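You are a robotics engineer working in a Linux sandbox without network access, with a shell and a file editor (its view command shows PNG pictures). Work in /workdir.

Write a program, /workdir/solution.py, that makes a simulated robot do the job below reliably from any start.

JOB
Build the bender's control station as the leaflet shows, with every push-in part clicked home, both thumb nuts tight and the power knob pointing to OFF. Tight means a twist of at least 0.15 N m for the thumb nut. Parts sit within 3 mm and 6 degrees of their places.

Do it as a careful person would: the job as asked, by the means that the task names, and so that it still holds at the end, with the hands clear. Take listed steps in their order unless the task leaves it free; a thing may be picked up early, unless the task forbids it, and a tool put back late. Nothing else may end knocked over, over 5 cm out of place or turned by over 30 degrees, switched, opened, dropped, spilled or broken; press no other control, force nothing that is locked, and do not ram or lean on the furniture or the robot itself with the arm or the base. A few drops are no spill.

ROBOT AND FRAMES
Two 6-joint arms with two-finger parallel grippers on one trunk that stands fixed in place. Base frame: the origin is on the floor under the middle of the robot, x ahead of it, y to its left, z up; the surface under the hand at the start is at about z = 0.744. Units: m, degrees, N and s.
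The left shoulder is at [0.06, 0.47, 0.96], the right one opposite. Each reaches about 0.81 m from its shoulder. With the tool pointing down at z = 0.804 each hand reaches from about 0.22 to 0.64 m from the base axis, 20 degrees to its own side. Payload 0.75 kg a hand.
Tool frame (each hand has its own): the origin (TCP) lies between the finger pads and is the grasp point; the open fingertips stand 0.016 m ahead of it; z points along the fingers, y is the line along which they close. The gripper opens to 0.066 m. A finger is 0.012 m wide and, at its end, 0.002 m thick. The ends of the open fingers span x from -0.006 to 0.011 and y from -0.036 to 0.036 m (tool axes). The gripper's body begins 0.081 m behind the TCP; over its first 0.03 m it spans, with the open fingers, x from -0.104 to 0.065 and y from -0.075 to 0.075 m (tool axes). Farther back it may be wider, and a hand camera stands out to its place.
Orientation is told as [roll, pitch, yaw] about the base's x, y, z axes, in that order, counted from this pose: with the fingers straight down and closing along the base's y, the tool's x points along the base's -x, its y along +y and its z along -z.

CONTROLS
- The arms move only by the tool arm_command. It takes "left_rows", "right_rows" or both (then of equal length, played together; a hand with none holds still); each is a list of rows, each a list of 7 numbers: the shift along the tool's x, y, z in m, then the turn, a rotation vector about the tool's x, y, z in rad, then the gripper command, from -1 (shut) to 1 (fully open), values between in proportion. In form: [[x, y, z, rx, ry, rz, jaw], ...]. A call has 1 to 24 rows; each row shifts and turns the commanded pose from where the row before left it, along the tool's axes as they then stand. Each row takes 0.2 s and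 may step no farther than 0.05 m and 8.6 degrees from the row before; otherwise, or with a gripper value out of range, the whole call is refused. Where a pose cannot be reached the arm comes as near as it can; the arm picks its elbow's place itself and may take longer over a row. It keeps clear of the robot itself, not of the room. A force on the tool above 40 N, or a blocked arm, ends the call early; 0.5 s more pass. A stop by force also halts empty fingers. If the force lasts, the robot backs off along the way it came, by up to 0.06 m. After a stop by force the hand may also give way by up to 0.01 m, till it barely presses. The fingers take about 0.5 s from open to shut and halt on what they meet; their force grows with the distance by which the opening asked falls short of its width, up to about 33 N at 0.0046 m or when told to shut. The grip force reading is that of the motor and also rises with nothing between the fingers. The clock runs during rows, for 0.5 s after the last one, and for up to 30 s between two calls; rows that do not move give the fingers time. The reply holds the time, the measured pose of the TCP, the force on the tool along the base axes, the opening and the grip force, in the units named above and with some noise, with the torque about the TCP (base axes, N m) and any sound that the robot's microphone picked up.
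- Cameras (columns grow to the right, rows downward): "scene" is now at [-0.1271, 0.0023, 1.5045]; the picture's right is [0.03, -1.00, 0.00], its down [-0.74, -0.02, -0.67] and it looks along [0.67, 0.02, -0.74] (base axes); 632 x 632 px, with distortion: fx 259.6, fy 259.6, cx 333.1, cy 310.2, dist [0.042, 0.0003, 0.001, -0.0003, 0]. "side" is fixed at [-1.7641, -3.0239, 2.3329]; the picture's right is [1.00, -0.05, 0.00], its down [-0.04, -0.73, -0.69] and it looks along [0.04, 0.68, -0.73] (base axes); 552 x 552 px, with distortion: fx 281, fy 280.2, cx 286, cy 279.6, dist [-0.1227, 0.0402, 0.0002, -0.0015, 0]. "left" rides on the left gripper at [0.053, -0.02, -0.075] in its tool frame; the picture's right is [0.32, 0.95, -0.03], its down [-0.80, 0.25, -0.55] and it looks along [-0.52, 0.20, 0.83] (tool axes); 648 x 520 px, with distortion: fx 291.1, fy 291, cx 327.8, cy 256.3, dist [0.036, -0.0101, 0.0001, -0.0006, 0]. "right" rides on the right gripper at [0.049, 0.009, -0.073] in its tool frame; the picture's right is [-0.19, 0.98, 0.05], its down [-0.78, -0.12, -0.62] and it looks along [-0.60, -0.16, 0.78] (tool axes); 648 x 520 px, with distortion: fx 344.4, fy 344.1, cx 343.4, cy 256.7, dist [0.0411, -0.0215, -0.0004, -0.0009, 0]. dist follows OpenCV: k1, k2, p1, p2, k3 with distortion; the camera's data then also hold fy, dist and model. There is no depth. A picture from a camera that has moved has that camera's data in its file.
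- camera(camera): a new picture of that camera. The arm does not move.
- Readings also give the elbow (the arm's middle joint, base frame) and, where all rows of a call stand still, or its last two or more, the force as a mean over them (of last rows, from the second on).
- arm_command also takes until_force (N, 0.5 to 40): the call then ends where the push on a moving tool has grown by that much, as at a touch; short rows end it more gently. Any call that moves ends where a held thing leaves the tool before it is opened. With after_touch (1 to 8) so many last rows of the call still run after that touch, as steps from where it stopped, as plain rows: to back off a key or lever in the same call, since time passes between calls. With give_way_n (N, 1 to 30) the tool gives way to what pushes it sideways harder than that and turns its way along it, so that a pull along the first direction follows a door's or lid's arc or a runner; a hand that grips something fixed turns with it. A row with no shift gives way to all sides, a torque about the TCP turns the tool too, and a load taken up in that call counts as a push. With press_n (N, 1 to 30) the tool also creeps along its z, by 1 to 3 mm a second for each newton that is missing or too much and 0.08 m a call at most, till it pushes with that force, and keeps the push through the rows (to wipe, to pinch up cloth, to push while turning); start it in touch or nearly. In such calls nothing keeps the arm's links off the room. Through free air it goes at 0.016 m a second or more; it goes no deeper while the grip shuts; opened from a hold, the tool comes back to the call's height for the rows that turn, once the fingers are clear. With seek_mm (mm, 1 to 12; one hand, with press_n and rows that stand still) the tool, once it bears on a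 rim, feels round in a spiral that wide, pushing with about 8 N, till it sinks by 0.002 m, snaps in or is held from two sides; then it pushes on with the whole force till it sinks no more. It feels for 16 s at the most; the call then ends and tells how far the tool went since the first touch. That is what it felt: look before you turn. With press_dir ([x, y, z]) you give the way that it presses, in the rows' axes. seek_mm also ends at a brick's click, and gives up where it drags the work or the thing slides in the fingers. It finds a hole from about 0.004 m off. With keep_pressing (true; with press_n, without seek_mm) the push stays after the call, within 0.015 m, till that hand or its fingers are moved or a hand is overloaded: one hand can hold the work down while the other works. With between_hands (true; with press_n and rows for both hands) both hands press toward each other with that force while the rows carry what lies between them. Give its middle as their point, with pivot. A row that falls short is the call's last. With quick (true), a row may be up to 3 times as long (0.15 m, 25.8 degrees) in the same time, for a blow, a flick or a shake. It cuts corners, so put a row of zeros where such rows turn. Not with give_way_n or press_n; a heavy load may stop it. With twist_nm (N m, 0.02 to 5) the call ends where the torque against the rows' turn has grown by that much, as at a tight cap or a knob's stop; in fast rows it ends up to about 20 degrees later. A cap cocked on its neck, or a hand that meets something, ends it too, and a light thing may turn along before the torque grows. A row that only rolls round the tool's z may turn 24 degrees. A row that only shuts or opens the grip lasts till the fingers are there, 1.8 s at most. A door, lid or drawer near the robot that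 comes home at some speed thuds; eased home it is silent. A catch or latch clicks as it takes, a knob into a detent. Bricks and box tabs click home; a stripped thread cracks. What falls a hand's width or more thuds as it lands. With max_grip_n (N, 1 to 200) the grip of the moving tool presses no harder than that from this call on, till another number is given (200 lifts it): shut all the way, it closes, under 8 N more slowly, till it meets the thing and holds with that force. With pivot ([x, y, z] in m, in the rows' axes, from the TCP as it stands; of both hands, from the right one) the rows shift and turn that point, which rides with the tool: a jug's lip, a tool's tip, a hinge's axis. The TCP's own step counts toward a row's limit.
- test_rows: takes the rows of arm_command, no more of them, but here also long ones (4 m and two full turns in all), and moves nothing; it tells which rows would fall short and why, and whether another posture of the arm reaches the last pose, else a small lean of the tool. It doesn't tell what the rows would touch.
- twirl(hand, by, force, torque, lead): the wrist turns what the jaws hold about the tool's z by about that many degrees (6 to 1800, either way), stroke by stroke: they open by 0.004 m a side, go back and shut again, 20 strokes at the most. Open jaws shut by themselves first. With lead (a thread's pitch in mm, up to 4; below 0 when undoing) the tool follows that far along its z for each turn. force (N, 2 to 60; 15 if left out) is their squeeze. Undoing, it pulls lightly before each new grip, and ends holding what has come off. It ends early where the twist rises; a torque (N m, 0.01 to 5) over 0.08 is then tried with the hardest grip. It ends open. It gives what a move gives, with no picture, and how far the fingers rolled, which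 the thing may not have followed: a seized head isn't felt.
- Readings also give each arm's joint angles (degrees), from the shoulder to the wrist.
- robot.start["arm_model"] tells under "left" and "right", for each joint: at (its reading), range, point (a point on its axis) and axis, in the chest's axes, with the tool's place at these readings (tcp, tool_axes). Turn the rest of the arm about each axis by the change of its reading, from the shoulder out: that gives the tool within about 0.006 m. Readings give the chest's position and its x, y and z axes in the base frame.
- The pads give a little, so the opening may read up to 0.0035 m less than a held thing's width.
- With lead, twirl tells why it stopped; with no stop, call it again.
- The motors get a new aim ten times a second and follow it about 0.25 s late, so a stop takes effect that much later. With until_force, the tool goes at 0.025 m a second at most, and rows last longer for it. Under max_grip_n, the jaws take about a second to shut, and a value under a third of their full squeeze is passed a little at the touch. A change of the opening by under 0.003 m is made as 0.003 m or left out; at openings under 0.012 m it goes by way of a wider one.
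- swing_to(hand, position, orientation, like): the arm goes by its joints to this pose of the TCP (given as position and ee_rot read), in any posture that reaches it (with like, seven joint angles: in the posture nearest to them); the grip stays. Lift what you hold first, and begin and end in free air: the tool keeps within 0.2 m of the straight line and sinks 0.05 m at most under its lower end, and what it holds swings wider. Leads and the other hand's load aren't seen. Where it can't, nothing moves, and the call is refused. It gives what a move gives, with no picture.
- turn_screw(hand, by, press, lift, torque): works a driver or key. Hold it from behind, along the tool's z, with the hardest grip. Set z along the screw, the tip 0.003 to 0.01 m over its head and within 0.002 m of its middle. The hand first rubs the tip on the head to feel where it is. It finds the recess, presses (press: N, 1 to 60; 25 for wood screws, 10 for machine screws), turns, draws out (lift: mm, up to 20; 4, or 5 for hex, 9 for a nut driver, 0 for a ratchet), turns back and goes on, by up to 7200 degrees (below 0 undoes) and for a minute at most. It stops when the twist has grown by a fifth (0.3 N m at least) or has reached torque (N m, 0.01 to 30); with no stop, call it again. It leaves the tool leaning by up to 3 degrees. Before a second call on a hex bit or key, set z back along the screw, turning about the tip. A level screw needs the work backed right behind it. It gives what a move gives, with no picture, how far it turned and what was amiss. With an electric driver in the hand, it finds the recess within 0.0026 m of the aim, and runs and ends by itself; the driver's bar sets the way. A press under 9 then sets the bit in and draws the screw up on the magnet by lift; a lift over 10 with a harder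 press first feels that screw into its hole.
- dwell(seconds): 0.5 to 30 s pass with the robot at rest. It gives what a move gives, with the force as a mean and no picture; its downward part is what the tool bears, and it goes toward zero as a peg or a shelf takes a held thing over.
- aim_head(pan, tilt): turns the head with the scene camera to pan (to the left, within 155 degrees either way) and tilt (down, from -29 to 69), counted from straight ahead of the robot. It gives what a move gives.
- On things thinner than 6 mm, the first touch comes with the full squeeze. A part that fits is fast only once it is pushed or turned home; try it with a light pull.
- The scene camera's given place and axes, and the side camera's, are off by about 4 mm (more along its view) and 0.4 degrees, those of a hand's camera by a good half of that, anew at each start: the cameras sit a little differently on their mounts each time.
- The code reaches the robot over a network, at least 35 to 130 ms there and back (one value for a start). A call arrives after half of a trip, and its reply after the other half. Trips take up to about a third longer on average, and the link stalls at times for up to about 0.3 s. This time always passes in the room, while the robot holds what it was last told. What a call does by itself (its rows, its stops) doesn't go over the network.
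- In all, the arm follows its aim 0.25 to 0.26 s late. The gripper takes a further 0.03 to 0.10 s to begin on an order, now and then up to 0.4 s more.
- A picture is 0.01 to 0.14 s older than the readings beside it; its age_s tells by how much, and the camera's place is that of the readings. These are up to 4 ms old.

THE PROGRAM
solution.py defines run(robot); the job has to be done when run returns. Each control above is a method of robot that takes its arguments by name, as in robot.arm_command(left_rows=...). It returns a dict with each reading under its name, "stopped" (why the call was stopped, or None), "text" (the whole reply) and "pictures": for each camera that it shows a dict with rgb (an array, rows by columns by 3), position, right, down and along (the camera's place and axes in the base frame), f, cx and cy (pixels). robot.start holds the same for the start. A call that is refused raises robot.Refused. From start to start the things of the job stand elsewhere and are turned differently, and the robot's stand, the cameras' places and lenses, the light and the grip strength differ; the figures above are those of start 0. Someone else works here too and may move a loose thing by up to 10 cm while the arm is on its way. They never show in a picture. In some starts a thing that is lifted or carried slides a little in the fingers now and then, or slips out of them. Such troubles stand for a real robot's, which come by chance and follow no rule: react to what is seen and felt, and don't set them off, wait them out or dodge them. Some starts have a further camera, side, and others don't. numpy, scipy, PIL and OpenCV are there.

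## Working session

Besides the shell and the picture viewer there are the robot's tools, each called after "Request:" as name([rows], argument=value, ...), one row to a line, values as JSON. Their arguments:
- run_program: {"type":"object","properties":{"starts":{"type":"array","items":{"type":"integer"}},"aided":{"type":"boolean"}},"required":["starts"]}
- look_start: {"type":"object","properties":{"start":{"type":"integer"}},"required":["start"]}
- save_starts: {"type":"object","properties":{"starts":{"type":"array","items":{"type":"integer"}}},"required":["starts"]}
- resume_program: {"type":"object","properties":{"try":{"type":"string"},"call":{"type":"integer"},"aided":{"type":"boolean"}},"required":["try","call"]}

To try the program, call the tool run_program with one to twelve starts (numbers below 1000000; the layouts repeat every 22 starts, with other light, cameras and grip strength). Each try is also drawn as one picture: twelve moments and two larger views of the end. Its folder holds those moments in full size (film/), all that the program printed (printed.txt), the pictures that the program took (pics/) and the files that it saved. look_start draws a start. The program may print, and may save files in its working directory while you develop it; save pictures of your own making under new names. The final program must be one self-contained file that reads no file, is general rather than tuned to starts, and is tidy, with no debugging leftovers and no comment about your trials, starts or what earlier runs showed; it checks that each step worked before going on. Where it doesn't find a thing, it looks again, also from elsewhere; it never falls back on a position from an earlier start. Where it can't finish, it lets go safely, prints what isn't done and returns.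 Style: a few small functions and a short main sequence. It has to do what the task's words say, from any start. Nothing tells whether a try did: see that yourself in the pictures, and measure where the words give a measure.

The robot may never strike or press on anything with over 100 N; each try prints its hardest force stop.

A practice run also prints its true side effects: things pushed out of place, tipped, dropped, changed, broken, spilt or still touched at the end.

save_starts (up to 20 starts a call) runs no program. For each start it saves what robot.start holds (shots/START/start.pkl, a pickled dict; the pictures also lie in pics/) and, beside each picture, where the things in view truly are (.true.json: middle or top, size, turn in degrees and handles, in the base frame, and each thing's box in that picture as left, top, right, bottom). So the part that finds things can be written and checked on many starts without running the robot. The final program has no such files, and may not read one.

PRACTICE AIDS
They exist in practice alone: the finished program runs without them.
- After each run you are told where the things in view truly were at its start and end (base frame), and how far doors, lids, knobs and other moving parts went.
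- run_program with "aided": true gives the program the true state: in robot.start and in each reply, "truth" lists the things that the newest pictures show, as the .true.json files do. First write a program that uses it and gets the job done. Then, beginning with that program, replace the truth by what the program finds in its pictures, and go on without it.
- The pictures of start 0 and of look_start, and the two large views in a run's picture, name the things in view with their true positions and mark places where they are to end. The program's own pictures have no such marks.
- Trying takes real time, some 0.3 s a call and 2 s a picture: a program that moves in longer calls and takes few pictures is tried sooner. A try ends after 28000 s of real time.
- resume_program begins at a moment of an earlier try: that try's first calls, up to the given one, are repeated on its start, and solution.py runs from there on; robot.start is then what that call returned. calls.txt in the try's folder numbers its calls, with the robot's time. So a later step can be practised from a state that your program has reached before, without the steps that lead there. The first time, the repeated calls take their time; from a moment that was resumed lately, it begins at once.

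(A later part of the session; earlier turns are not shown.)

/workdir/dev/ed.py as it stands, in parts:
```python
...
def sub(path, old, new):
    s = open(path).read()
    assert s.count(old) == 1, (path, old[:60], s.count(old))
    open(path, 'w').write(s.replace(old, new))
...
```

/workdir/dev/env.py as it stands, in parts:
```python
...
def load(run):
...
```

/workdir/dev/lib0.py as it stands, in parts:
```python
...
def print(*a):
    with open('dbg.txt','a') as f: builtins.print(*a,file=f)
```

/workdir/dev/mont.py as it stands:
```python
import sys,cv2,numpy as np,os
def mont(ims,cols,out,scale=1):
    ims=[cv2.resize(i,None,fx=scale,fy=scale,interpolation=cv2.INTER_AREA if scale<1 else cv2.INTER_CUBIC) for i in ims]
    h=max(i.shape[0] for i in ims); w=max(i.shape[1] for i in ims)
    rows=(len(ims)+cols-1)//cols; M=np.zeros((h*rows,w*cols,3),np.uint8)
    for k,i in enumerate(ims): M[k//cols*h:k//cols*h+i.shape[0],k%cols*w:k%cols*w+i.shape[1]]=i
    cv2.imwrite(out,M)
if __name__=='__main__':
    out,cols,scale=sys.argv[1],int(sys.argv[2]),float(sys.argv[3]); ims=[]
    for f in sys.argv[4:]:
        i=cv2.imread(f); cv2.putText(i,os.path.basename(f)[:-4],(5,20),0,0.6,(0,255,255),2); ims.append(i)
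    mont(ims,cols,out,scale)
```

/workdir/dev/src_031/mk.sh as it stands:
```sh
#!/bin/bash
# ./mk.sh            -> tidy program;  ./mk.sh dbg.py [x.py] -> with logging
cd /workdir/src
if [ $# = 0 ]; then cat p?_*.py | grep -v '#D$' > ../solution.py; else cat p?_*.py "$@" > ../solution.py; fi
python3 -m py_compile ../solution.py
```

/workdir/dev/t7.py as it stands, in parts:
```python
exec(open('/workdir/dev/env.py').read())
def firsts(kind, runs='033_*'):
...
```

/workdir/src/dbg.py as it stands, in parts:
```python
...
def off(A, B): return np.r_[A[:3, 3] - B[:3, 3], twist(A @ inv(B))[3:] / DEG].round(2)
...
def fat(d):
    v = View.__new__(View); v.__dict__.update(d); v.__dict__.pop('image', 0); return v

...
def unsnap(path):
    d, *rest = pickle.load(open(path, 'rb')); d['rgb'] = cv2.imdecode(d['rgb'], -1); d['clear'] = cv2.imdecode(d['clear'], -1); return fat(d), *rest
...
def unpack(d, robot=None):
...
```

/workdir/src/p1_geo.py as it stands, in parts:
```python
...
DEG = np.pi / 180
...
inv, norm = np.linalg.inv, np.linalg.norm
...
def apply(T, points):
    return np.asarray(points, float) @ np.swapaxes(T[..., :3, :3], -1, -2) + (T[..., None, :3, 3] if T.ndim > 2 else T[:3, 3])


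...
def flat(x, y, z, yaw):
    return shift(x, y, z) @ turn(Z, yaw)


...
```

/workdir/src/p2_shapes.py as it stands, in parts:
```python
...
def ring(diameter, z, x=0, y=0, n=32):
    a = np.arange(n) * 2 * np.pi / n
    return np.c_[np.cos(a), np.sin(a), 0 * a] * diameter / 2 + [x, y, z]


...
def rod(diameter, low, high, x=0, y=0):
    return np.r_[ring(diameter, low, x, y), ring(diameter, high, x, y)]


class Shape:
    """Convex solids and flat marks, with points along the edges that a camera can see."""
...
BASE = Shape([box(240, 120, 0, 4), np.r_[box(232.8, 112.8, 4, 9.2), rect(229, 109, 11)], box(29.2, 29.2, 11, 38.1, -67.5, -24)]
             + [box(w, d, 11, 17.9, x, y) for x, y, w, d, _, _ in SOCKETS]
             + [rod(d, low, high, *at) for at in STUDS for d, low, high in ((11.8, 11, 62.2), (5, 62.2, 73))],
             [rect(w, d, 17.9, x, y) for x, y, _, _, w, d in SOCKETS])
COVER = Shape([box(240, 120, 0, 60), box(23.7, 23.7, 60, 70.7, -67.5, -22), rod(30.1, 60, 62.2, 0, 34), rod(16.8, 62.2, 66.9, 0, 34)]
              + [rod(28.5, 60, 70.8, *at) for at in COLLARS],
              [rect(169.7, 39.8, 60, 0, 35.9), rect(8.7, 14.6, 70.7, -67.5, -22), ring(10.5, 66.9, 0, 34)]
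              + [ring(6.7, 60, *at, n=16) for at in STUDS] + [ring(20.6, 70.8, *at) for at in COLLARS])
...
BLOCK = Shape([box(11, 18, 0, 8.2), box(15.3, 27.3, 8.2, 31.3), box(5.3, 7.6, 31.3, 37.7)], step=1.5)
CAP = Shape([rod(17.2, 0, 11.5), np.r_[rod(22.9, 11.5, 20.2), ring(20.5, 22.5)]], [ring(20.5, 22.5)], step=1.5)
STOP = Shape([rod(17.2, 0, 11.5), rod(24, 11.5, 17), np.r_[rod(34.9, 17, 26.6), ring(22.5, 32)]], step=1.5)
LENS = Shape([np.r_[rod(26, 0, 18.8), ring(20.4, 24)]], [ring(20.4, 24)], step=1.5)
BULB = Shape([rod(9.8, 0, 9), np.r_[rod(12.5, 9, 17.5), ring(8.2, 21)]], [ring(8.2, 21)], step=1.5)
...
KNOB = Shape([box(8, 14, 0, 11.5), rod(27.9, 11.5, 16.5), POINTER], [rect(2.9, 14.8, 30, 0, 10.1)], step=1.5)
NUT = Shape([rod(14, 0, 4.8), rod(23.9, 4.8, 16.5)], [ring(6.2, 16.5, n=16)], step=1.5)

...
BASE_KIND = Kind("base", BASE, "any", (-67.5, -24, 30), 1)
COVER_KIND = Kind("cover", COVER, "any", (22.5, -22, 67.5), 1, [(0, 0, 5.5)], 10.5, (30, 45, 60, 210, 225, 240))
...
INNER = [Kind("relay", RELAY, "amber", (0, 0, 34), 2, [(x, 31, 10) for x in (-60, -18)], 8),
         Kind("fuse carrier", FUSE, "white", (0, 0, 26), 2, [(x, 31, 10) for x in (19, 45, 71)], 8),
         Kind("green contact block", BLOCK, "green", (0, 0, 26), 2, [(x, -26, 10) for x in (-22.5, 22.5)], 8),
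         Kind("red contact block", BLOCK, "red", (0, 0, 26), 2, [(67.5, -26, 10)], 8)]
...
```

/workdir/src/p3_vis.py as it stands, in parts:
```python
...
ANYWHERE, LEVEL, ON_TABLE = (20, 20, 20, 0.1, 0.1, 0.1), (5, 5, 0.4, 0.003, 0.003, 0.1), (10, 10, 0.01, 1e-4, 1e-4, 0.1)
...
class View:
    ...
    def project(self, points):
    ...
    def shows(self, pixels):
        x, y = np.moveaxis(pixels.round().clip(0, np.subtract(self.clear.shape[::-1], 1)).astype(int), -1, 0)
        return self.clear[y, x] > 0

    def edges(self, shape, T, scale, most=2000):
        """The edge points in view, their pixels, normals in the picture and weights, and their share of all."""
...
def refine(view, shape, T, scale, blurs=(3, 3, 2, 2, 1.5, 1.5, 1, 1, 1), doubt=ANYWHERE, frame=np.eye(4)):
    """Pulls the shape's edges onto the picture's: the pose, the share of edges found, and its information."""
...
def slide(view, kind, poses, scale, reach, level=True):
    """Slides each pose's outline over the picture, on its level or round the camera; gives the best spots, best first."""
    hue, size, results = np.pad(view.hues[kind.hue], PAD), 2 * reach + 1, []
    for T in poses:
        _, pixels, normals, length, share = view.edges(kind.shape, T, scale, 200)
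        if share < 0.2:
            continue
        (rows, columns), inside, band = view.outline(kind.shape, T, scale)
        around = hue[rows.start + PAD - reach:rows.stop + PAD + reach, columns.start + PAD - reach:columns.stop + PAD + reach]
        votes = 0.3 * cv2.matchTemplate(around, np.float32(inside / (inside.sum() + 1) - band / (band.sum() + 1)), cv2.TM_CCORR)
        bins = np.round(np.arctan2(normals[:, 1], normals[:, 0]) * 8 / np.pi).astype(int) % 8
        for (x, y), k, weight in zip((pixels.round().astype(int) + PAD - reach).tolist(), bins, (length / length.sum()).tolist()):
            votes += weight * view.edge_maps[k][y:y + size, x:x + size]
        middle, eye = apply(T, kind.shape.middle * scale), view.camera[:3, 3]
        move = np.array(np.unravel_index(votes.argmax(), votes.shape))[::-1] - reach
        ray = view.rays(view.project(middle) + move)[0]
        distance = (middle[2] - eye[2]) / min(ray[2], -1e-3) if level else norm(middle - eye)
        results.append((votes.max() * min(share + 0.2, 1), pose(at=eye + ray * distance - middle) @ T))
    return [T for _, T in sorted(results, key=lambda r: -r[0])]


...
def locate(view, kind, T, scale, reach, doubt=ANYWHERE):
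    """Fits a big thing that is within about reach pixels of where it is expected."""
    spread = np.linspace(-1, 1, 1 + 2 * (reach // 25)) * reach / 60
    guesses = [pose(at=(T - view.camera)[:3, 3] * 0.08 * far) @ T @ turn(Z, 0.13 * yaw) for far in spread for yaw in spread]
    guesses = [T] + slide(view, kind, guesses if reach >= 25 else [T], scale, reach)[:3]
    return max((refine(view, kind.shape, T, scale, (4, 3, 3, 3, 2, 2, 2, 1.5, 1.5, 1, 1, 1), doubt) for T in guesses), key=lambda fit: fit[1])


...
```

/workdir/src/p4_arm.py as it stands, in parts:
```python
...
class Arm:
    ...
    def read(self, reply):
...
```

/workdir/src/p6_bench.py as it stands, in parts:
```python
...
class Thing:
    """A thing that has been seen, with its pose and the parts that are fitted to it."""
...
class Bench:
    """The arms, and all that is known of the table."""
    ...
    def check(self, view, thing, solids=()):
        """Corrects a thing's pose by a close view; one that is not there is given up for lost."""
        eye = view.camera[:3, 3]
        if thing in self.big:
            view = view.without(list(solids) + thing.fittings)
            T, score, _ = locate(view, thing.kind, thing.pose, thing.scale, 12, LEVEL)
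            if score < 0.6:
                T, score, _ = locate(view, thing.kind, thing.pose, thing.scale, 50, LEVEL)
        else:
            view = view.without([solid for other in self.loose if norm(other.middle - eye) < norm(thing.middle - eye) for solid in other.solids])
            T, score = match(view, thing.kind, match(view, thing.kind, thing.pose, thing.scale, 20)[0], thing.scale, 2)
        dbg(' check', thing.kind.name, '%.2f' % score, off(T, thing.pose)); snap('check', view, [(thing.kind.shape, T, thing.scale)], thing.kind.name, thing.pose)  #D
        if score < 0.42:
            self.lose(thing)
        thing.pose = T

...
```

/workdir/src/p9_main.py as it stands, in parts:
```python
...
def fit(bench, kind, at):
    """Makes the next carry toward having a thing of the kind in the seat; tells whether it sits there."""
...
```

View /workdir/v/a.png

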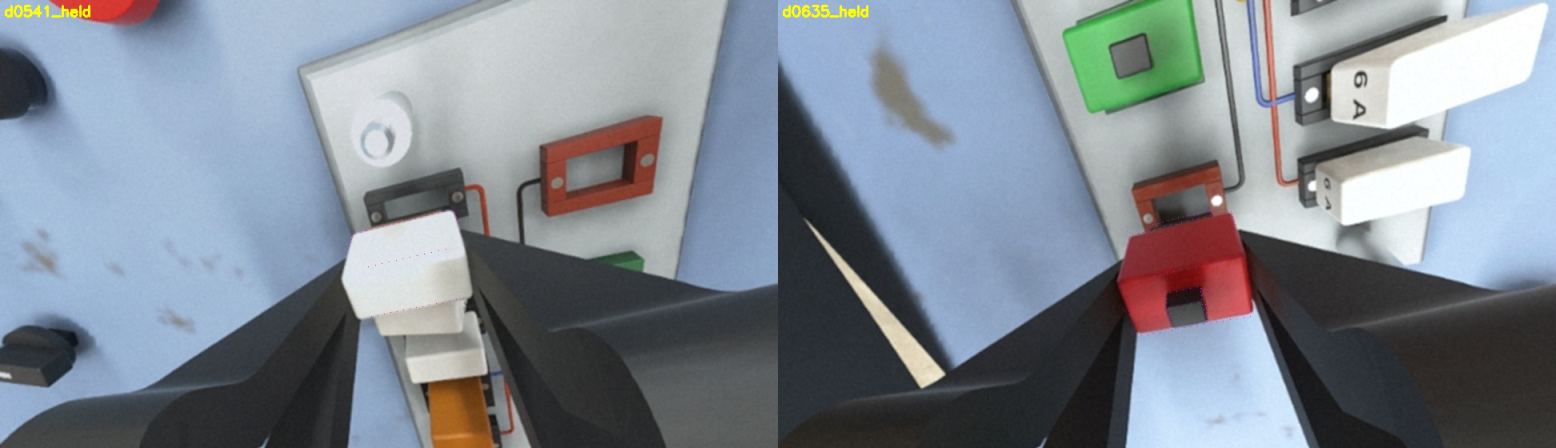

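```bash
cd /workdir/runs; awk -F'[][]' '$2>=325 && $2<=500' 033_start70/dbg.txt | grep -v "measure\|press [48] " | cut -c1-125 | head -50; echo; grep -B8 -A3 "TROUBLE the cover" 033_start69/dbg.txt | cut -c1-130 | tail -7; cd 033_start70; ls d03[2-6]* d04[4-7]*; python3 ../../dev/mont.py /workdir/v/a.png 2 0.8 $(ls d03[4-6]*_check.jpg | tail -1) d0444_held.jpg d0474_check.jpg ../033_start69/d0534_check.jpg
```

```text
[326]  check relay 0.58 [-0.75 -0.12 -0.    0.   -0.    1.47]
[326] ===== fit relay (-18, 31, 10) cpu 145
[327] LIFT relay [464.  90. 770.] left lean 0 [ 42.  53.  58.   2.  68. 104.]
[330]  check relay 0.86 [ 0.64  0.38 -0.   -0.    0.   -0.9 ]
[338]  grip [-0.28  0.81  1.98 -0.01 -0.01 -0.25] [-1.1  0.7  1.8]
[339]  gripped 21.5 of 22.4 [-0.23  0.9   2.08 -0.01 -0.01 -0.25] N 32.7
[341]  held relay 0.73 0.82  [ 0.3  -0.19 -0.08] [-0.43 -0.05  2.2  -0.05 -0.72 -0.33] 21.5
[346]  held relay 0.69 0.80  [-0.06 -0.1   0.25] [-0.95  0.09  2.1  -0.16 -1.26 -0.27] 21.5
[346]  check base 0.80 [ 0.3  -0.61  0.38 -0.16  0.09 -0.04]
[353]   land 5 [ 0.69 -0.64] 2.2 -> [ 0.77 -1.03] sunk 1.9 -3.5 1.2 [-1.5 -0.1  6.1]
[356]   press 12 [ 0.3  -0.5   5.91] [ 2.84 -4.05 14.07]
[363]   land 5 [-0.63  0.15] 5.0 -> [ 0.23 -1.07] sunk -2.5 -3.5 1.5 [-3.2  2.4 10.1]
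[366]   press 12 [ 0.39 -1.6  10.66] [ 3.44 -4.58 20.15]
[373]   land 5 [-0.3  -0.68] 6.0 -> [-0.4 -0.5] sunk 0.0 -3.5 1.0 [-0.4  0.8  5.4]
[376]   press 12 [-0.45 -0.78  7.96] [ 3.86 -4.87 21.57]
[379]   land 0 [-0.01 -0.25] 2.8 -> [-0.69  0.63] sunk 0.2 -6.5 1.4 [-2.8  3.4  8.1]
[382]   press 12 [-0.22  1.04  7.86] [ 4.67 -5.61 21.69]
[386]   land 2 [ 0.26 -0.44] 5.3 -> [-0.23  0.4 ] sunk 0.3 -3.5 2.2 [-0.1  0.2 12.3]
[389]   press 12 [-1.21  0.34  7.71] [ 4.33 -5.79 20.69]
[392]   land 1 [-0.1   0.03] 4.1 -> [-0.35  0.2 ] sunk 0.3 -3.5 1.2 [-2.4  2.7  5.3]
[395]   press 12 [ 0.4  -0.19  7.81] [ 4.19 -5.13 21.86]
[401]   land 4 [ 0.11 -0.29] 5.7 -> [ 0.07 -0.09] sunk 0.1 -3.5 0.7 [-1.6  3.3  5.4]
[404]   press 12 [-0.27  0.94  7.87] [ 4.2  -6.27 21.06]
[408]   land 2 [-0.5   0.12] 4.2 -> [-0.56  0.42] sunk 0.6 -3.5 0.7 [-3.9  5.8  5.9]
[411]   press 12 [-1.13 -0.3   7.56] [ 4.4  -6.16 21.58]
[418]   land 5 [0.47 0.73] 2.4 -> [0.27 0.11] sunk 0.0 -3.5 1.3 [-2.7  3.2  7. ]
[421]   press 12 [1.14 0.57 7.82] [ 4.42 -5.56 21.8 ]
[427]   land 4 [-0.03  0.51] 3.5 -> [-0.4   0.27] sunk 0.4 -3.5 1.6 [-3.9  5.2  5.4]
[430]   press 12 [-1.74  0.94  7.68] [ 4.31 -6.32 22.27]
[433]   land 0 [-0.52  0.1 ] 3.7 -> [ 0.14 -0.51] sunk 0.5 -6.5 1.8 [ 1.9 -3.2  9. ]
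[436]   press 12 [ 0.47 -1.29  8.08] [ 4.82 -7.44 21.47]
[439]   land 0 [-0.03  0.42] 3.6 -> [0.37 0.21] sunk 0.6 -6.5 0.6 [-0.3  0.8  5.3]
[442]   press 12 [0.57 1.64 7.39] [ 4.6  -6.16 20.93]
[442] TROUBLE the relay does not go in
[442] ===== fit relay (-18, 31, 10) cpu 146
[444]  held relay 0.47 0.81 SLID [ 0.68 -0.03 -0.25] [ 3.42  0.19  0.27 -0.28  5.83 -0.59] 21.5
[448]  held relay 0.82 0.82  [ 0.07 -0.03 -0.02] [ 0.03  0.02  0.06 -0.06 -0.06 -0.15] 21.5
[452]  put [ 0.33  1.38 -2.03  0.18  0.1   0.13] [-1.3  2.2  3.7]
[456]  check relay 0.80 [-1.25  2.32 -0.    0.    0.   -0.1 ]
[457] LIFT relay [469.  72. 770.] left lean 0 [  44.   56.   51.    2.   71. -136.]
[461]  check relay 0.78 [-0.33 -0.43 -0.   -0.    0.    0.62]
[466]  grip [-0.22  0.7  -0.16 -0.17  0.05 -0.18] [ 1.2 -1.3  1.2]
[467]  gripped 21.5 of 22.4 [-0.89 -0.12  1.11  0.13 -0.15 -0.19] N 33.3
[469]  held relay 0.56 0.76 SLID [-0.27 -0.15  0.86] [-1.16  0.03  2.02 -0.1  -1.08  0.28] 21.5
[474]  held relay 0.76 0.77  [-0.04 -0.17 -0.13] [-0.17 -0.16 -0.07 -0.06 -0.33 -0.05] 21.5
[474]  check base 0.40 [-2.09 -0.58 -0.23  0.05  0.13  1.32]
[474] TROUBLE the base is not where it was
[474] ===== fit relay (-18, 31, 10) cpu 148
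[476]  held relay 0.84 0.84  [ 0.04  0.01 -0.01] [-0.06  0.04  0.1  -0.06 -0.15 -0.03] 21.5
[481]  held relay 0.76 0.76  [-0.02  0.09  0.08] [-0.07  0.05  0.17 -0.13  0.07  0.28] 21.5

[529] ===== fit cover (0, 0, 5.5) cpu 180
[530] LIFT cover [615. 308. 779.] left lean 0 [ 20.  50.  56.  -1.  77. -61.]
[534]  check cover 0.14 [  9.95   2.82 -14.11  -0.01  -0.09  -0.15]
[534] TROUBLE the cover is not where it was
[534] ===== fit cover (0, 0, 5.5) cpu 181
[536]  measure cover left (230, 0, 0, 0) score 0.37 [ 82.21  73.8  -22.36   4.24   0.04   1.24] scale 1.050 table 741.0
[538]  measure cover left (220, 5, 70, 20) score 0.25 [ 60.47  15.12 -10.23  -0.56  -0.1   -2.82] scale 1.050 table 741.0
d0326_check.jpg
d0330_check.jpg
d0341_held.jpg
d0346_check.jpg
d0346_held.jpg
d0444_held.jpg
d0448_held.jpg
d0456_check.jpg
d0461_check.jpg
d0469_held.jpg
d0474_check.jpg
d0474_held.jpg
d0476_held.jpg
```

View /workdir/v/a.png

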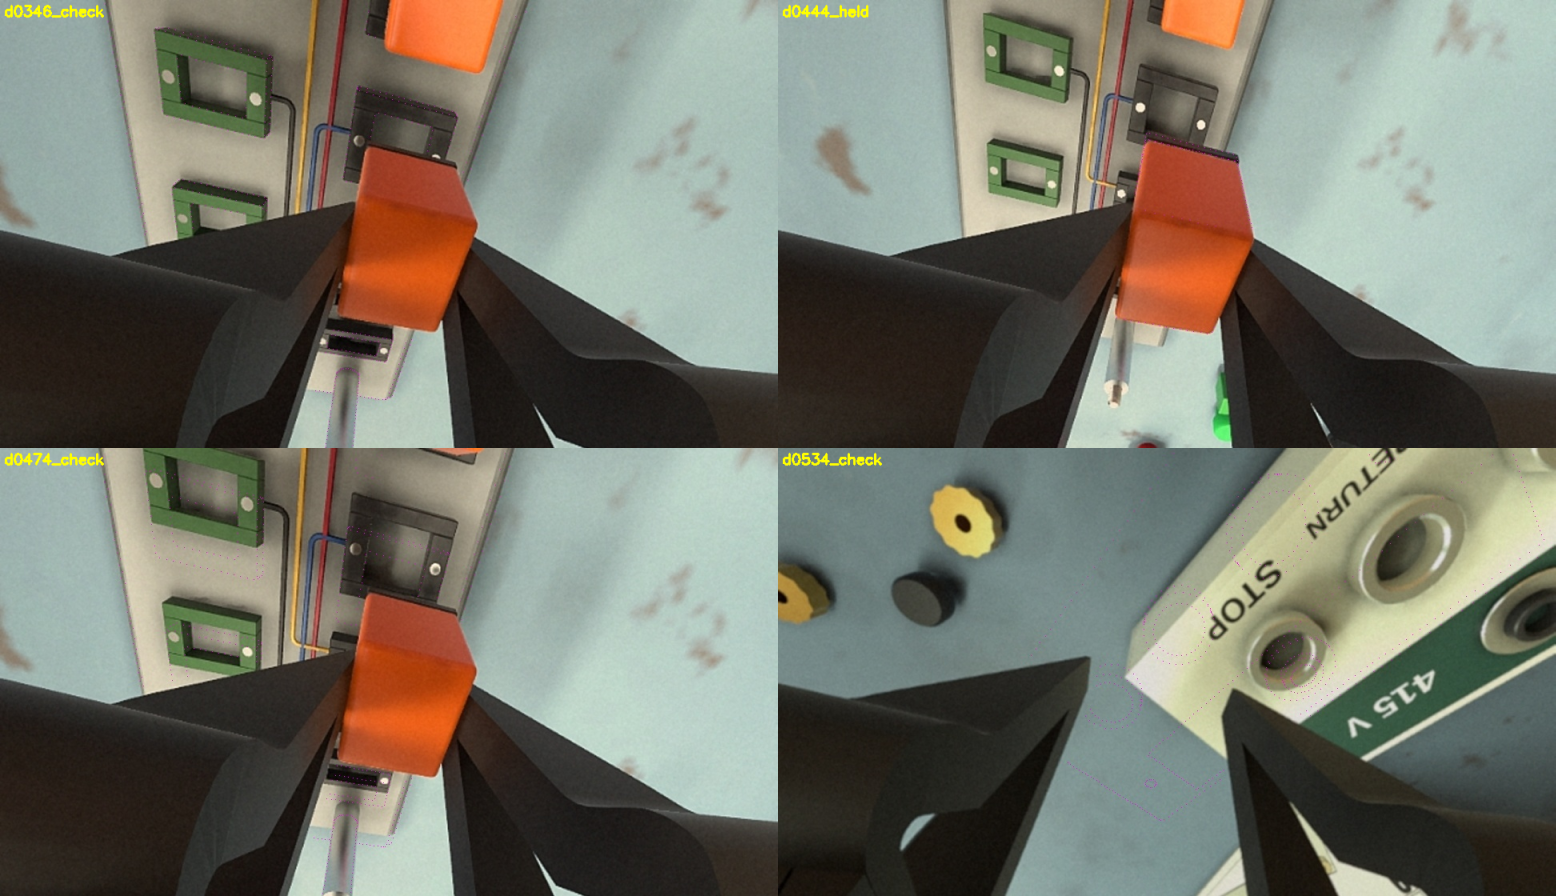

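```bash
cd /workdir/dev; cat > t9.py <<'EOF'
exec(open('/workdir/dev/env.py').read())
v,k,guess,T,sc=unsnap('/workdir/runs/033_start70/e0474_check.pkl')
print('share',v.edges(BASE,guess,sc,200)[4], len(v.edges(BASE,guess,sc,200)[0]))
for T in slide(v,BASE_KIND,[guess],sc,50): print(off(T,guess), refine(v,BASE,T,sc,(4,3,3,2,2,1,1),LEVEL)[1])
sh=[]
for f in glob.glob('/workdir/runs/033*/e*check.pkl'):
    v,k,guess,T,sc=unsnap(f)
    if k in('base','cover'): sh.append(round(v.edges(BASE if k=='base' else COVER,guess,sc,200)[4],2))
print(sorted(sh)[::4])
d,V=pickle.load(open(glob.glob('/workdir/runs/033_start69/search*.pkl')[0],'rb')); V=[fat(v) for v in V]
b=unpack(pickle.load(open(sorted(glob.glob('/workdir/runs/033_start69/c2??.pkl'))[0],'rb'))); rows=[]
for p in [p for p in b.loose if p.kind in INNER[:2]]:
    ims=[]
    for v in V:
        u=v.project(p.middle)
        if v.shows(u) and norm(p.middle-v.camera[:3,3])<400:
            e=apply(inv(p.pose),v.camera[:3,3]); 
            if np.hypot(*e[:2])>e[2]*.45:
                im=cv2.resize(cv2.getRectSubPix(v.rgb[...,::-1].copy(),(70,70),tuple(map(float,u))),None,fx=2,fy=2,interpolation=2); a=np.arctan2(e[1],e[0])/DEG
                cv2.putText(im,'%.0f'%a,(2,14),0,.5,(0,0,255),1); ims.append((a,im))
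    ims=[i for a,i in sorted(ims,key=lambda x:x[0])]; ims=ims[::len(ims)//10+1][:10]; rows+=ims+[ims[0]*0]*(10-len(ims))
mont(rows,10,'/workdir/v/a.png')
EOF
python3 t9.py
```

```text
share 0.35106382978723405 66
[-1.58 -1.17  0.    0.    0.    0.  ] 0.3260705496527628
[0.1, 0.17, 0.19, 0.23, 0.25, 0.27, 0.29, 0.33, 0.34, 0.35, 0.37, 0.38, 0.4, 0.41, 0.43, 0.45, 0.49, 0.56, 0.58, 0.63, 0.75]
```

View /workdir/v/a.png

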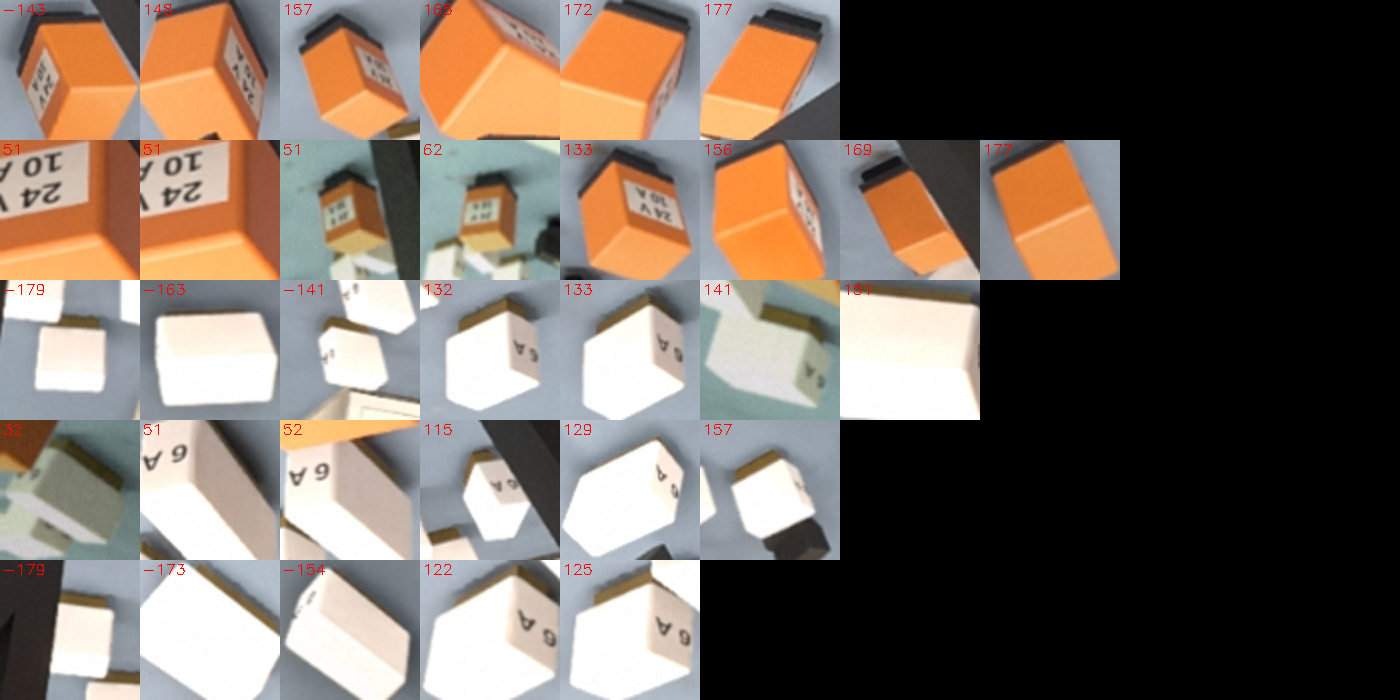

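```bash
cd /workdir/dev; python3 - <<'EOF'
from ed import *
sub('p2_shapes.py', "CAP = Shape([rod(17.2, 0, 11.5), np.r_[rod(22.9, 11.5, 20.2), ring(20.5, 22.5)]], [ring(20.5, 22.5)], step=1.5)", "CAP = Shape([rod(17, 0, 11.3), np.r_[rod(22.6, 11.3, 20.1), ring(20.2, 22.2)]], [ring(20.2, 22.2)], step=1.5)")
sub('p2_shapes.py', "rod(24, 11.5, 17), np.r_[rod(34.9, 17, 26.6), ring(22.5, 32)]", "rod(24, 11.5, 17.2), np.r_[rod(34.6, 17.2, 26.2), ring(23, 32)]")
sub('p2_shapes.py', "[np.r_[rod(26, 0, 18.8), ring(20.4, 24)]], [ring(20.4, 24)]", "[np.r_[rod(26, 0, 19), ring(20, 23.3)]], [ring(20, 23.3)]")
sub('p2_shapes.py', "[rod(14, 0, 4.8), rod(23.9, 4.8, 16.5)], [ring(6.2, 16.5, n=16)]", "[rod(14, 0, 5.2), rod(24, 5.2, 16.1)], [ring(6.6, 16.1, n=16)]")
sub('p3_vis.py', "        if share < 0.2:\n", "        if share < 0.08:\n")
sub('p6_bench.py', '''            if score < 0.6:
                T, score, _ = locate(view, thing.kind, thing.pose, thing.scale, 50, LEVEL)
''', '''            if score < 0.68:
                near = [thing.pose @ flat(x, y, 0, yaw * DEG) for x, y, yaw in product(range(-24, 25, 8), range(-24, 25, 8), (-5, 0, 5))]
                for guess in slide(view, thing.kind, near, thing.scale, 12)[:5]:
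                    T, score = max((T, score), locate(view, thing.kind, guess, thing.scale, 6, LEVEL)[:2], key=lambda fit: fit[1])
''')
sub('p6_bench.py', "        if score < 0.42:\n", "        if score < (0.52 if thing in self.big else 0.42):\n")
EOF
cat > t10.py <<'EOF'
exec(open('/workdir/dev/env.py').read())
dbg=lambda *a: L.append(a); snap=lambda *a:0
rng=np.random.default_rng(0); R=[]; t=time.time()
F=[f for f in sorted(glob.glob('/workdir/runs/033*/e*check.pkl')) if pickle.load(open(f,'rb'))[1] in('base','cover')]
for f in F[int(sys.argv[1])::4]+['/workdir/runs/033_start70/e0474_check.pkl']:
    v,k,guess,T,sc=unsnap(f); b=Bench.__new__(Bench); kind=BASE_KIND if k=='base' else COVER_KIND
    s0=refine(v,kind.shape,T,sc,(1,),LEVEL)[1]
    th=Thing(kind,T@flat(*rng.uniform(-15,15,2),0,rng.uniform(-5,5)*DEG),sc); b.big=[th]; b.loose=[]; b.astray=[]; L=[]
    try: b.check(v,th); R.append('%.2f>%s/%.1f'%(s0,L[0][2],norm(off(th.pose,T)[:3])))
    except Failed: R.append('%.2f>%s LOST'%(s0,L[0][2]))
print(R,'%.0f'%(time.time()-t))
EOF
export OMP_NUM_THREADS=1; python3 t10.py 0 > /tmp/a.txt 2>&1 & python3 t10.py 1; wait; cat /tmp/a.txt
```

```text
['0.74>0.74/0.0', '0.67>0.67/0.0', '0.83>0.83/0.0', '0.79>0.79/0.0', '0.73>0.73/0.0', '0.73>0.73/0.1', '0.71>0.71/0.1', '0.74>0.73/0.0', '0.15>0.15 LOST', '0.79>0.79/0.1', '0.83>0.83/0.1', '0.76>0.76/0.0', '0.80>0.81/0.0', '0.82>0.82/0.1', '0.89>0.89/0.2', '0.72>0.73/0.0', '0.77>0.44 LOST', '0.81>0.81/0.0', '0.66>0.66/0.1', '0.66>0.66/0.0', '0.87>0.87/0.1', '0.40>0.80/9.5'] 40
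['0.77>0.77/0.0', '0.72>0.72/0.0', '0.78>0.78/0.1', '0.79>0.79/0.0', '0.73>0.73/0.0', '0.66>0.67/0.0', '0.70>0.70/0.1', '0.75>0.75/0.0', '0.63>0.63/0.0', '0.90>0.90/0.2', '0.76>0.76/0.1', '0.87>0.87/0.0', '0.40>0.80/9.5', '0.74>0.74/0.2', '0.82>0.82/0.0', '0.75>0.75/0.0', '0.67>0.67/0.0', '0.74>0.74/0.1', '0.64>0.64/0.0', '0.60>0.60/0.1', '0.77>0.77/0.0', '0.40>0.80/9.5'] 42
```

```bash
cd /workdir/src; ls -la; wc -l *.py; cat mk.sh; cat p1_geo.py p4_arm.py
```

```text
total 116
drwxr-xr-x  3 agent agent  4096 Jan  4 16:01 .
drwxr-xr-x 10 agent agent  4096 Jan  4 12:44 ..
-rw-r--r--  1 agent agent  4949 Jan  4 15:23 dbg.py
-rwxr-xr-x  1 agent agent   330 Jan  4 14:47 mk.sh
drwxr-xr-x  2 agent agent  4096 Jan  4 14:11 old
-rw-r--r--  1 agent agent  4061 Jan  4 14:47 p1_geo.py
-rw-r--r--  1 agent agent 10423 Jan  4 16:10 p2_shapes.py
-rw-r--r--  1 agent agent 13956 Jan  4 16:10 p3_vis.py
-rw-r--r--  1 agent agent  6608 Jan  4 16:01 p4_arm.py
-rw-r--r--  1 agent agent  2616 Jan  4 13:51 p5_cal.py
-rw-r--r--  1 agent agent 12620 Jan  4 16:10 p6_bench.py
-rw-r--r--  1 agent agent  7996 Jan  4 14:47 p7_plan.py
-rw-r--r--  1 agent agent 12178 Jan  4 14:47 p8_skills.py
-rw-r--r--  1 agent agent  4498 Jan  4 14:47 p9_main.py
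-rw-r--r--  1 agent agent   486 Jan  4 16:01 x1.py
   69 dbg.py
  122 p1_geo.py
  175 p2_shapes.py
  239 p3_vis.py
  135 p4_arm.py
   51 p5_cal.py
  220 p6_bench.py
  135 p7_plan.py
  278 p8_skills.py
  116 p9_main.py
    7 x1.py
 1547 total
#!/bin/bash
# ./mk.sh            -> tidy program;  ./mk.sh dbg.py [x.py] -> with logging.  Lines ending #D: debug only; #T: tidy only
cd /workdir/src
if [ $# = 0 ]; then cat p?_*.py | grep -v '#D$' | sed 's/  #T$//' > ../solution.py; else cat p?_*.py "$@" | grep -v '#T$' > ../solution.py; fi
python3 -m py_compile ../solution.py
"""Builds the bender's control station with two soft arms and their hand cameras.

Lengths are in millimetres, angles in radians, poses are 4 x 4 matrices in the base frame.
"""
from contextlib import suppress
from copy import copy
from functools import cache, cached_property
from itertools import product

import cv2
import numpy as np
from scipy.spatial import ConvexHull
from scipy.spatial.transform import Rotation

# ---------------------------------------------------------------- geometry

DEG = np.pi / 180
X, Y, Z = 0, 1, 2
inv, norm = np.linalg.inv, np.linalg.norm


class Failed(Exception):
    """A step did not work."""


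def pose(rot=np.eye(3), at=(0, 0, 0)):
    out = np.zeros(np.broadcast_shapes(np.shape(rot)[:-2], np.shape(at)[:-1]) + (4, 4))
    out[..., :3, :3], out[..., :3, 3], out[..., 3, 3] = rot, at, 1
    return out


def shift(x=0, y=0, z=0):
    return pose(at=np.stack(np.broadcast_arrays(x, y, z), -1))


def turn(axis, angle):
    out = np.tile(np.eye(4), np.shape(angle) + (1, 1))
    i, j = (axis + 1) % 3, (axis + 2) % 3
    out[..., i, i] = out[..., j, j] = np.cos(angle)
    out[..., j, i], out[..., i, j] = np.sin(angle), -np.sin(angle)
    return out


def apply(T, points):
    return np.asarray(points, float) @ np.swapaxes(T[..., :3, :3], -1, -2) + (T[..., None, :3, 3] if T.ndim > 2 else T[:3, 3])


def twist(T):
    return np.concatenate([T[..., :3, 3], Rotation.from_matrix(T[..., :3, :3]).as_rotvec()], -1)


def nudge(v):
    return pose(Rotation.from_rotvec(v[..., 3:]).as_matrix(), v[..., :3])


def blend(a, b, share):
    """Poses on the straight way from a to b."""
    return a @ nudge(np.multiply.outer(share, twist(inv(a) @ b)))


def flat(x, y, z, yaw):
    return shift(x, y, z) @ turn(Z, yaw)


def yaw_of(T):
    return np.arctan2(T[..., 1, 0], T[..., 0, 0])


def wrap(angle):
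    return (angle + np.pi) % (2 * np.pi) - np.pi


def tilt_of(T):
    return np.arccos(np.clip(T[..., 2, 2], -1, 1))


def unit(v):
    return v / (norm(v, axis=-1, keepdims=True) + 1e-12)


# ---------------------------------------------------------------- kinematics

DOWN = pose(np.diag([-1.0, 1, -1]))
HANDED = {"left": -1, "right": 1}
SHOULDER = {"left": np.array([60, 470, 960.1]), "right": np.array([60, -470, 960.1])}
UPPER, CRANK, FOREARM, HAND = np.hypot(300, 60), np.arctan2(60, 300), 299.6, 199.5
JOINT_LOW = np.array([-100, -70, 24, -100, 14, -172]) * DEG
JOINT_HIGH = np.array([100, 70, 160, 100, 121, 172]) * DEG


def forward(side, q):
    g, q = HANDED[side], np.moveaxis(q, -1, 0)
    elbow = pose(at=SHOULDER[side]) @ turn(Z, g * q[0]) @ turn(Y, q[1]) @ shift(60, 0, 300)
    wrist = elbow @ turn(Y, q[2] - np.pi / 2) @ shift(FOREARM)
    return wrist @ turn(X, g * q[3]) @ turn(Y, q[4]) @ turn(X, g * q[5]) @ turn(Y, np.pi / 2) @ shift(z=HAND)


def inverse(side, T):
    g, w = HANDED[side], T[..., :3, 3] - HAND * T[..., :3, 2] - SHOULDER[side]
    bearing, d = np.arctan2(w[..., 1], w[..., 0]), norm(w, axis=-1)
    lift = np.arccos(np.clip((UPPER**2 + d * d - FOREARM**2) / (2 * UPPER * d), -1, 1))
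    shoulder = np.arccos(w[..., 2] / d) - lift - CRANK
    elbow = np.arccos(np.clip((d * d - UPPER**2 - FOREARM**2) / (2 * UPPER * FOREARM), -1, 1)) + CRANK
    M = turn(Y, np.pi / 2 - shoulder - elbow) @ turn(Z, -bearing) @ T @ turn(Y, -np.pi / 2)
    return np.stack([g * bearing, shoulder, elbow, g * np.arctan2(M[..., 1, 0], -M[..., 2, 0]),
                     np.arccos(np.clip(M[..., 0, 0], -1, 1)), g * np.arctan2(M[..., 0, 1], M[..., 0, 2])], -1)


def slack(q):
    """How far the joints are inside their working ranges."""
    return np.minimum(q - JOINT_LOW, JOINT_HIGH - q).min(-1)


def jacobian(side, q, point=(0, 0, 0)):
    T = forward(side, q + np.r_[np.zeros((1, 6)), 1e-5 * np.eye(6)]) @ pose(at=point)
    return np.c_[T[1:, :3, 3] - T[0, :3, 3], twist(T[1:] @ inv(T[0]))[:, 3:]].T / 1e-5


def leaning(at, bearing, lean, spin=0):
    """A tool pose whose fingers lean toward the bearing."""
    return pose(at=at) @ turn(Z, bearing) @ turn(Y, -lean) @ DOWN @ turn(Z, spin)


# ---------------------------------------------------------------- arms

WIDE, CLICKS = 66, ("snap", "click", "pop")
STIFFNESS, LIFTER = np.array([2.0, 3.7, 4.0, 2.0, 2.3, 1.0]) * 1000 / DEG, np.eye(6)[1]


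def friction_lead(q, way):
    """How far the motors' aim has to be ahead of joints that are to move the given ways."""
    load = np.sin(q[1] + CRANK)
    middle = np.array([0, -0.7 - 1.1 * load, -0.45, 0, 0, 0])
    return (middle + way * np.array([0.08, 0.7 + 0.45 * abs(load), 0.3, 0.12, 0.22, 0.15])) * DEG


def true_tool(side, errors, q):
    """The tool's pose for joint readings q, given the joints' offsets and the shoulder's."""
    return pose(at=SHOULDER[side]) @ nudge(errors[6:12]) @ pose(at=-SHOULDER[side]) @ forward(side, q + errors[:6])


class Arm:
    """One arm, moved in true coordinates, with its joints' friction allowed for."""

    def __init__(self, robot, side):
        self.robot, self.side, self.errors = robot, side, np.zeros(18)
        self.jaw, self.clicked = WIDE, False
        self.read(robot.start)
        self.aim, self.goal = self.q - np.array([0, 0.9, 0.3, 0, 0, 0]) * DEG, self.q
        self.way, self.trim = np.zeros(6), np.zeros(6)
        view = View(robot.start["pictures"][side])
        self.told_mount = inv(self.tool) @ view.told
        self.mount = pose(at=finger_offset(view, self.tool, self.opening)) @ self.told_mount
        self.body = body_points(self.mount)

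    def read(self, reply):
        side = self.side
        rot = Rotation.from_euler("xyz", reply[side + "_ee_rot"], degrees=True).as_matrix()
        self.q = inverse(side, pose(rot, np.multiply(reply[side + "_position"], 1000)) @ DOWN)
        self.opening = reply[side + "_width"] * 1000
        self.force = np.array(reply.get(side + "_mean force", reply[side + "_wrist_force"]))
        self.torque = reply[side + "_torque"][2]
        self.clicked |= any(sound in line for line in reply["text"].splitlines() if line.startswith("heard") for sound in CLICKS)

    @property
    def tool(self):
        return true_tool(self.side, self.errors, self.q)

    def joints(self, T):
        seat = pose(at=SHOULDER[self.side])
        return inverse(self.side, seat @ inv(nudge(self.errors[6:12])) @ inv(seat) @ T) - self.errors[:6]

    def bearing(self, at):
        return np.arctan2(at[1] - SHOULDER[self.side][1], at[0] - SHOULDER[self.side][0])

    def look(self):
        view = View(self.robot.camera(camera=self.side)["pictures"][self.side])
        view.arm, view.q = self, inverse(self.side, view.told @ inv(self.told_mount))
        view.tool = true_tool(self.side, self.errors, view.q)
        view.camera = view.tool @ nudge(self.errors[12:]) @ self.mount
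        view.paint(view.clear, apply(view.tool, on_fingers(FINGER, self.opening)), 0, rim=4)
        return view

    def send(self, aims, rest=0, **options):
        """Plays the motors' aims as rows; tells whether all were played."""
        rows = []
        for aim in aims:
            way = forward(self.side, np.linspace(self.aim, aim, 9))
            shifted, turned = 8 * norm(twist(inv(way[:-1]) @ way[1:]).reshape(-1, 2, 3), axis=2).max(0)
            count = int(max(shifted / 46, turned / ((23 if (aim == self.aim)[:5].all() else 8) * DEG))) + 1
            poses = forward(self.side, np.linspace(self.aim, aim, count + 1))
            rows += list(twist(inv(poses[:-1]) @ poses[1:]) / [1000, 1000, 1000, 1, 1, 1])
            self.aim = aim
        rows = [[*map(float, row.round(9)), float(2 * self.jaw / WIDE - 1)] for row in rows + [np.zeros(6)] * rest]
        for first in range(0, len(rows), 24):
            reply = self.robot.arm_command(**{self.side + "_rows": rows[first:first + 24]}, **options)
            self.read(reply)
            if reply["stopped"]:
                self.aim, self.goal, self.trim = self.q, self.q, np.zeros(6)
                return False
        return True

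    def follow(self, path, touching=False, **options):
        """Takes the joints along the path, and learns from how far they end off it."""
        aims, edge = [], self.goal
        for q in path:
            moving = abs(q - edge) > np.where((q - edge) * self.way > 0, 0, 0.3 * DEG)
            self.way, edge = np.where(moving, np.sign(q - edge), self.way), np.where(moving, q, edge)
            aims.append(q + friction_lead(q, self.way) + self.trim)
        self.goal = path[-1]
        done = self.send(aims, **options)
        if done and not touching:
            self.trim = self.trim + 0.5 * (self.goal - self.q).clip(-DEG, DEG)
        return done

    def line(self, T, pace=20, **options):
        """Moves the tool straight to T, by at most about pace in a row."""
        start = true_tool(self.side, self.errors, self.goal)
        step = twist(inv(start) @ T)
        count = int(1.5 * max(norm(step[:3]), norm(step[3:]) * 330) / pace) + 1
        return self.follow(self.joints(blend(start, T, eased(count))), **options)

    def swing(self, T, pace=45):
        """Moves the joints evenly to T, with the tool's height changing evenly too."""
        goal = self.joints(T)
        count = int(1.5 * max(norm(T[:3, 3] - self.tool[:3, 3]), abs(goal - self.q).max() * 330) / pace) + 2
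        share = eased(count)
        poses = true_tool(self.side, self.errors, self.q + np.outer(share, goal - self.q))
        poses[:, 2, 3] = self.tool[2, 3] + share * (T[2, 3] - self.tool[2, 3])
        if not self.follow(self.joints(poses)):
            raise Failed(f"the {self.side} arm met something")

    def bear(self, T, point, force, rows=2, rest=0):
        """Pushes down through a point of the tool, by aiming the soft joints beyond the pose T."""
        self.goal = q = self.joints(T)
        give = -force * jacobian(self.side, q + self.errors[:6], point)[2] / STIFFNESS
        return self.send(np.linspace(self.aim, q + friction_lead(q, LIFTER) + self.trim * LIFTER + give, rows + 1)[1:], rest)

    def relax(self):
        self.goal, self.way = self.q, np.zeros(6)
        self.follow([self.q], touching=True)

    def roll(self, angle, step=23 * DEG, **options):
        """Rolls the wrist alone to the angle, which grows clockwise."""
        aim = np.r_[self.aim[:5], HANDED[self.side] * angle]
        done = self.send(np.linspace(self.aim, aim, int(abs(aim[5] - self.aim[5]) / step) + 2)[1:], **options)
        self.goal = self.q
        return done

    def grip(self, opening, **options):
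        self.jaw = np.clip(opening, 0, WIDE)
        self.send([], rest=1, **options)


def eased(count):
    return (1 - np.cos(np.arange(1, count + 1) * np.pi / count)) / 2
```

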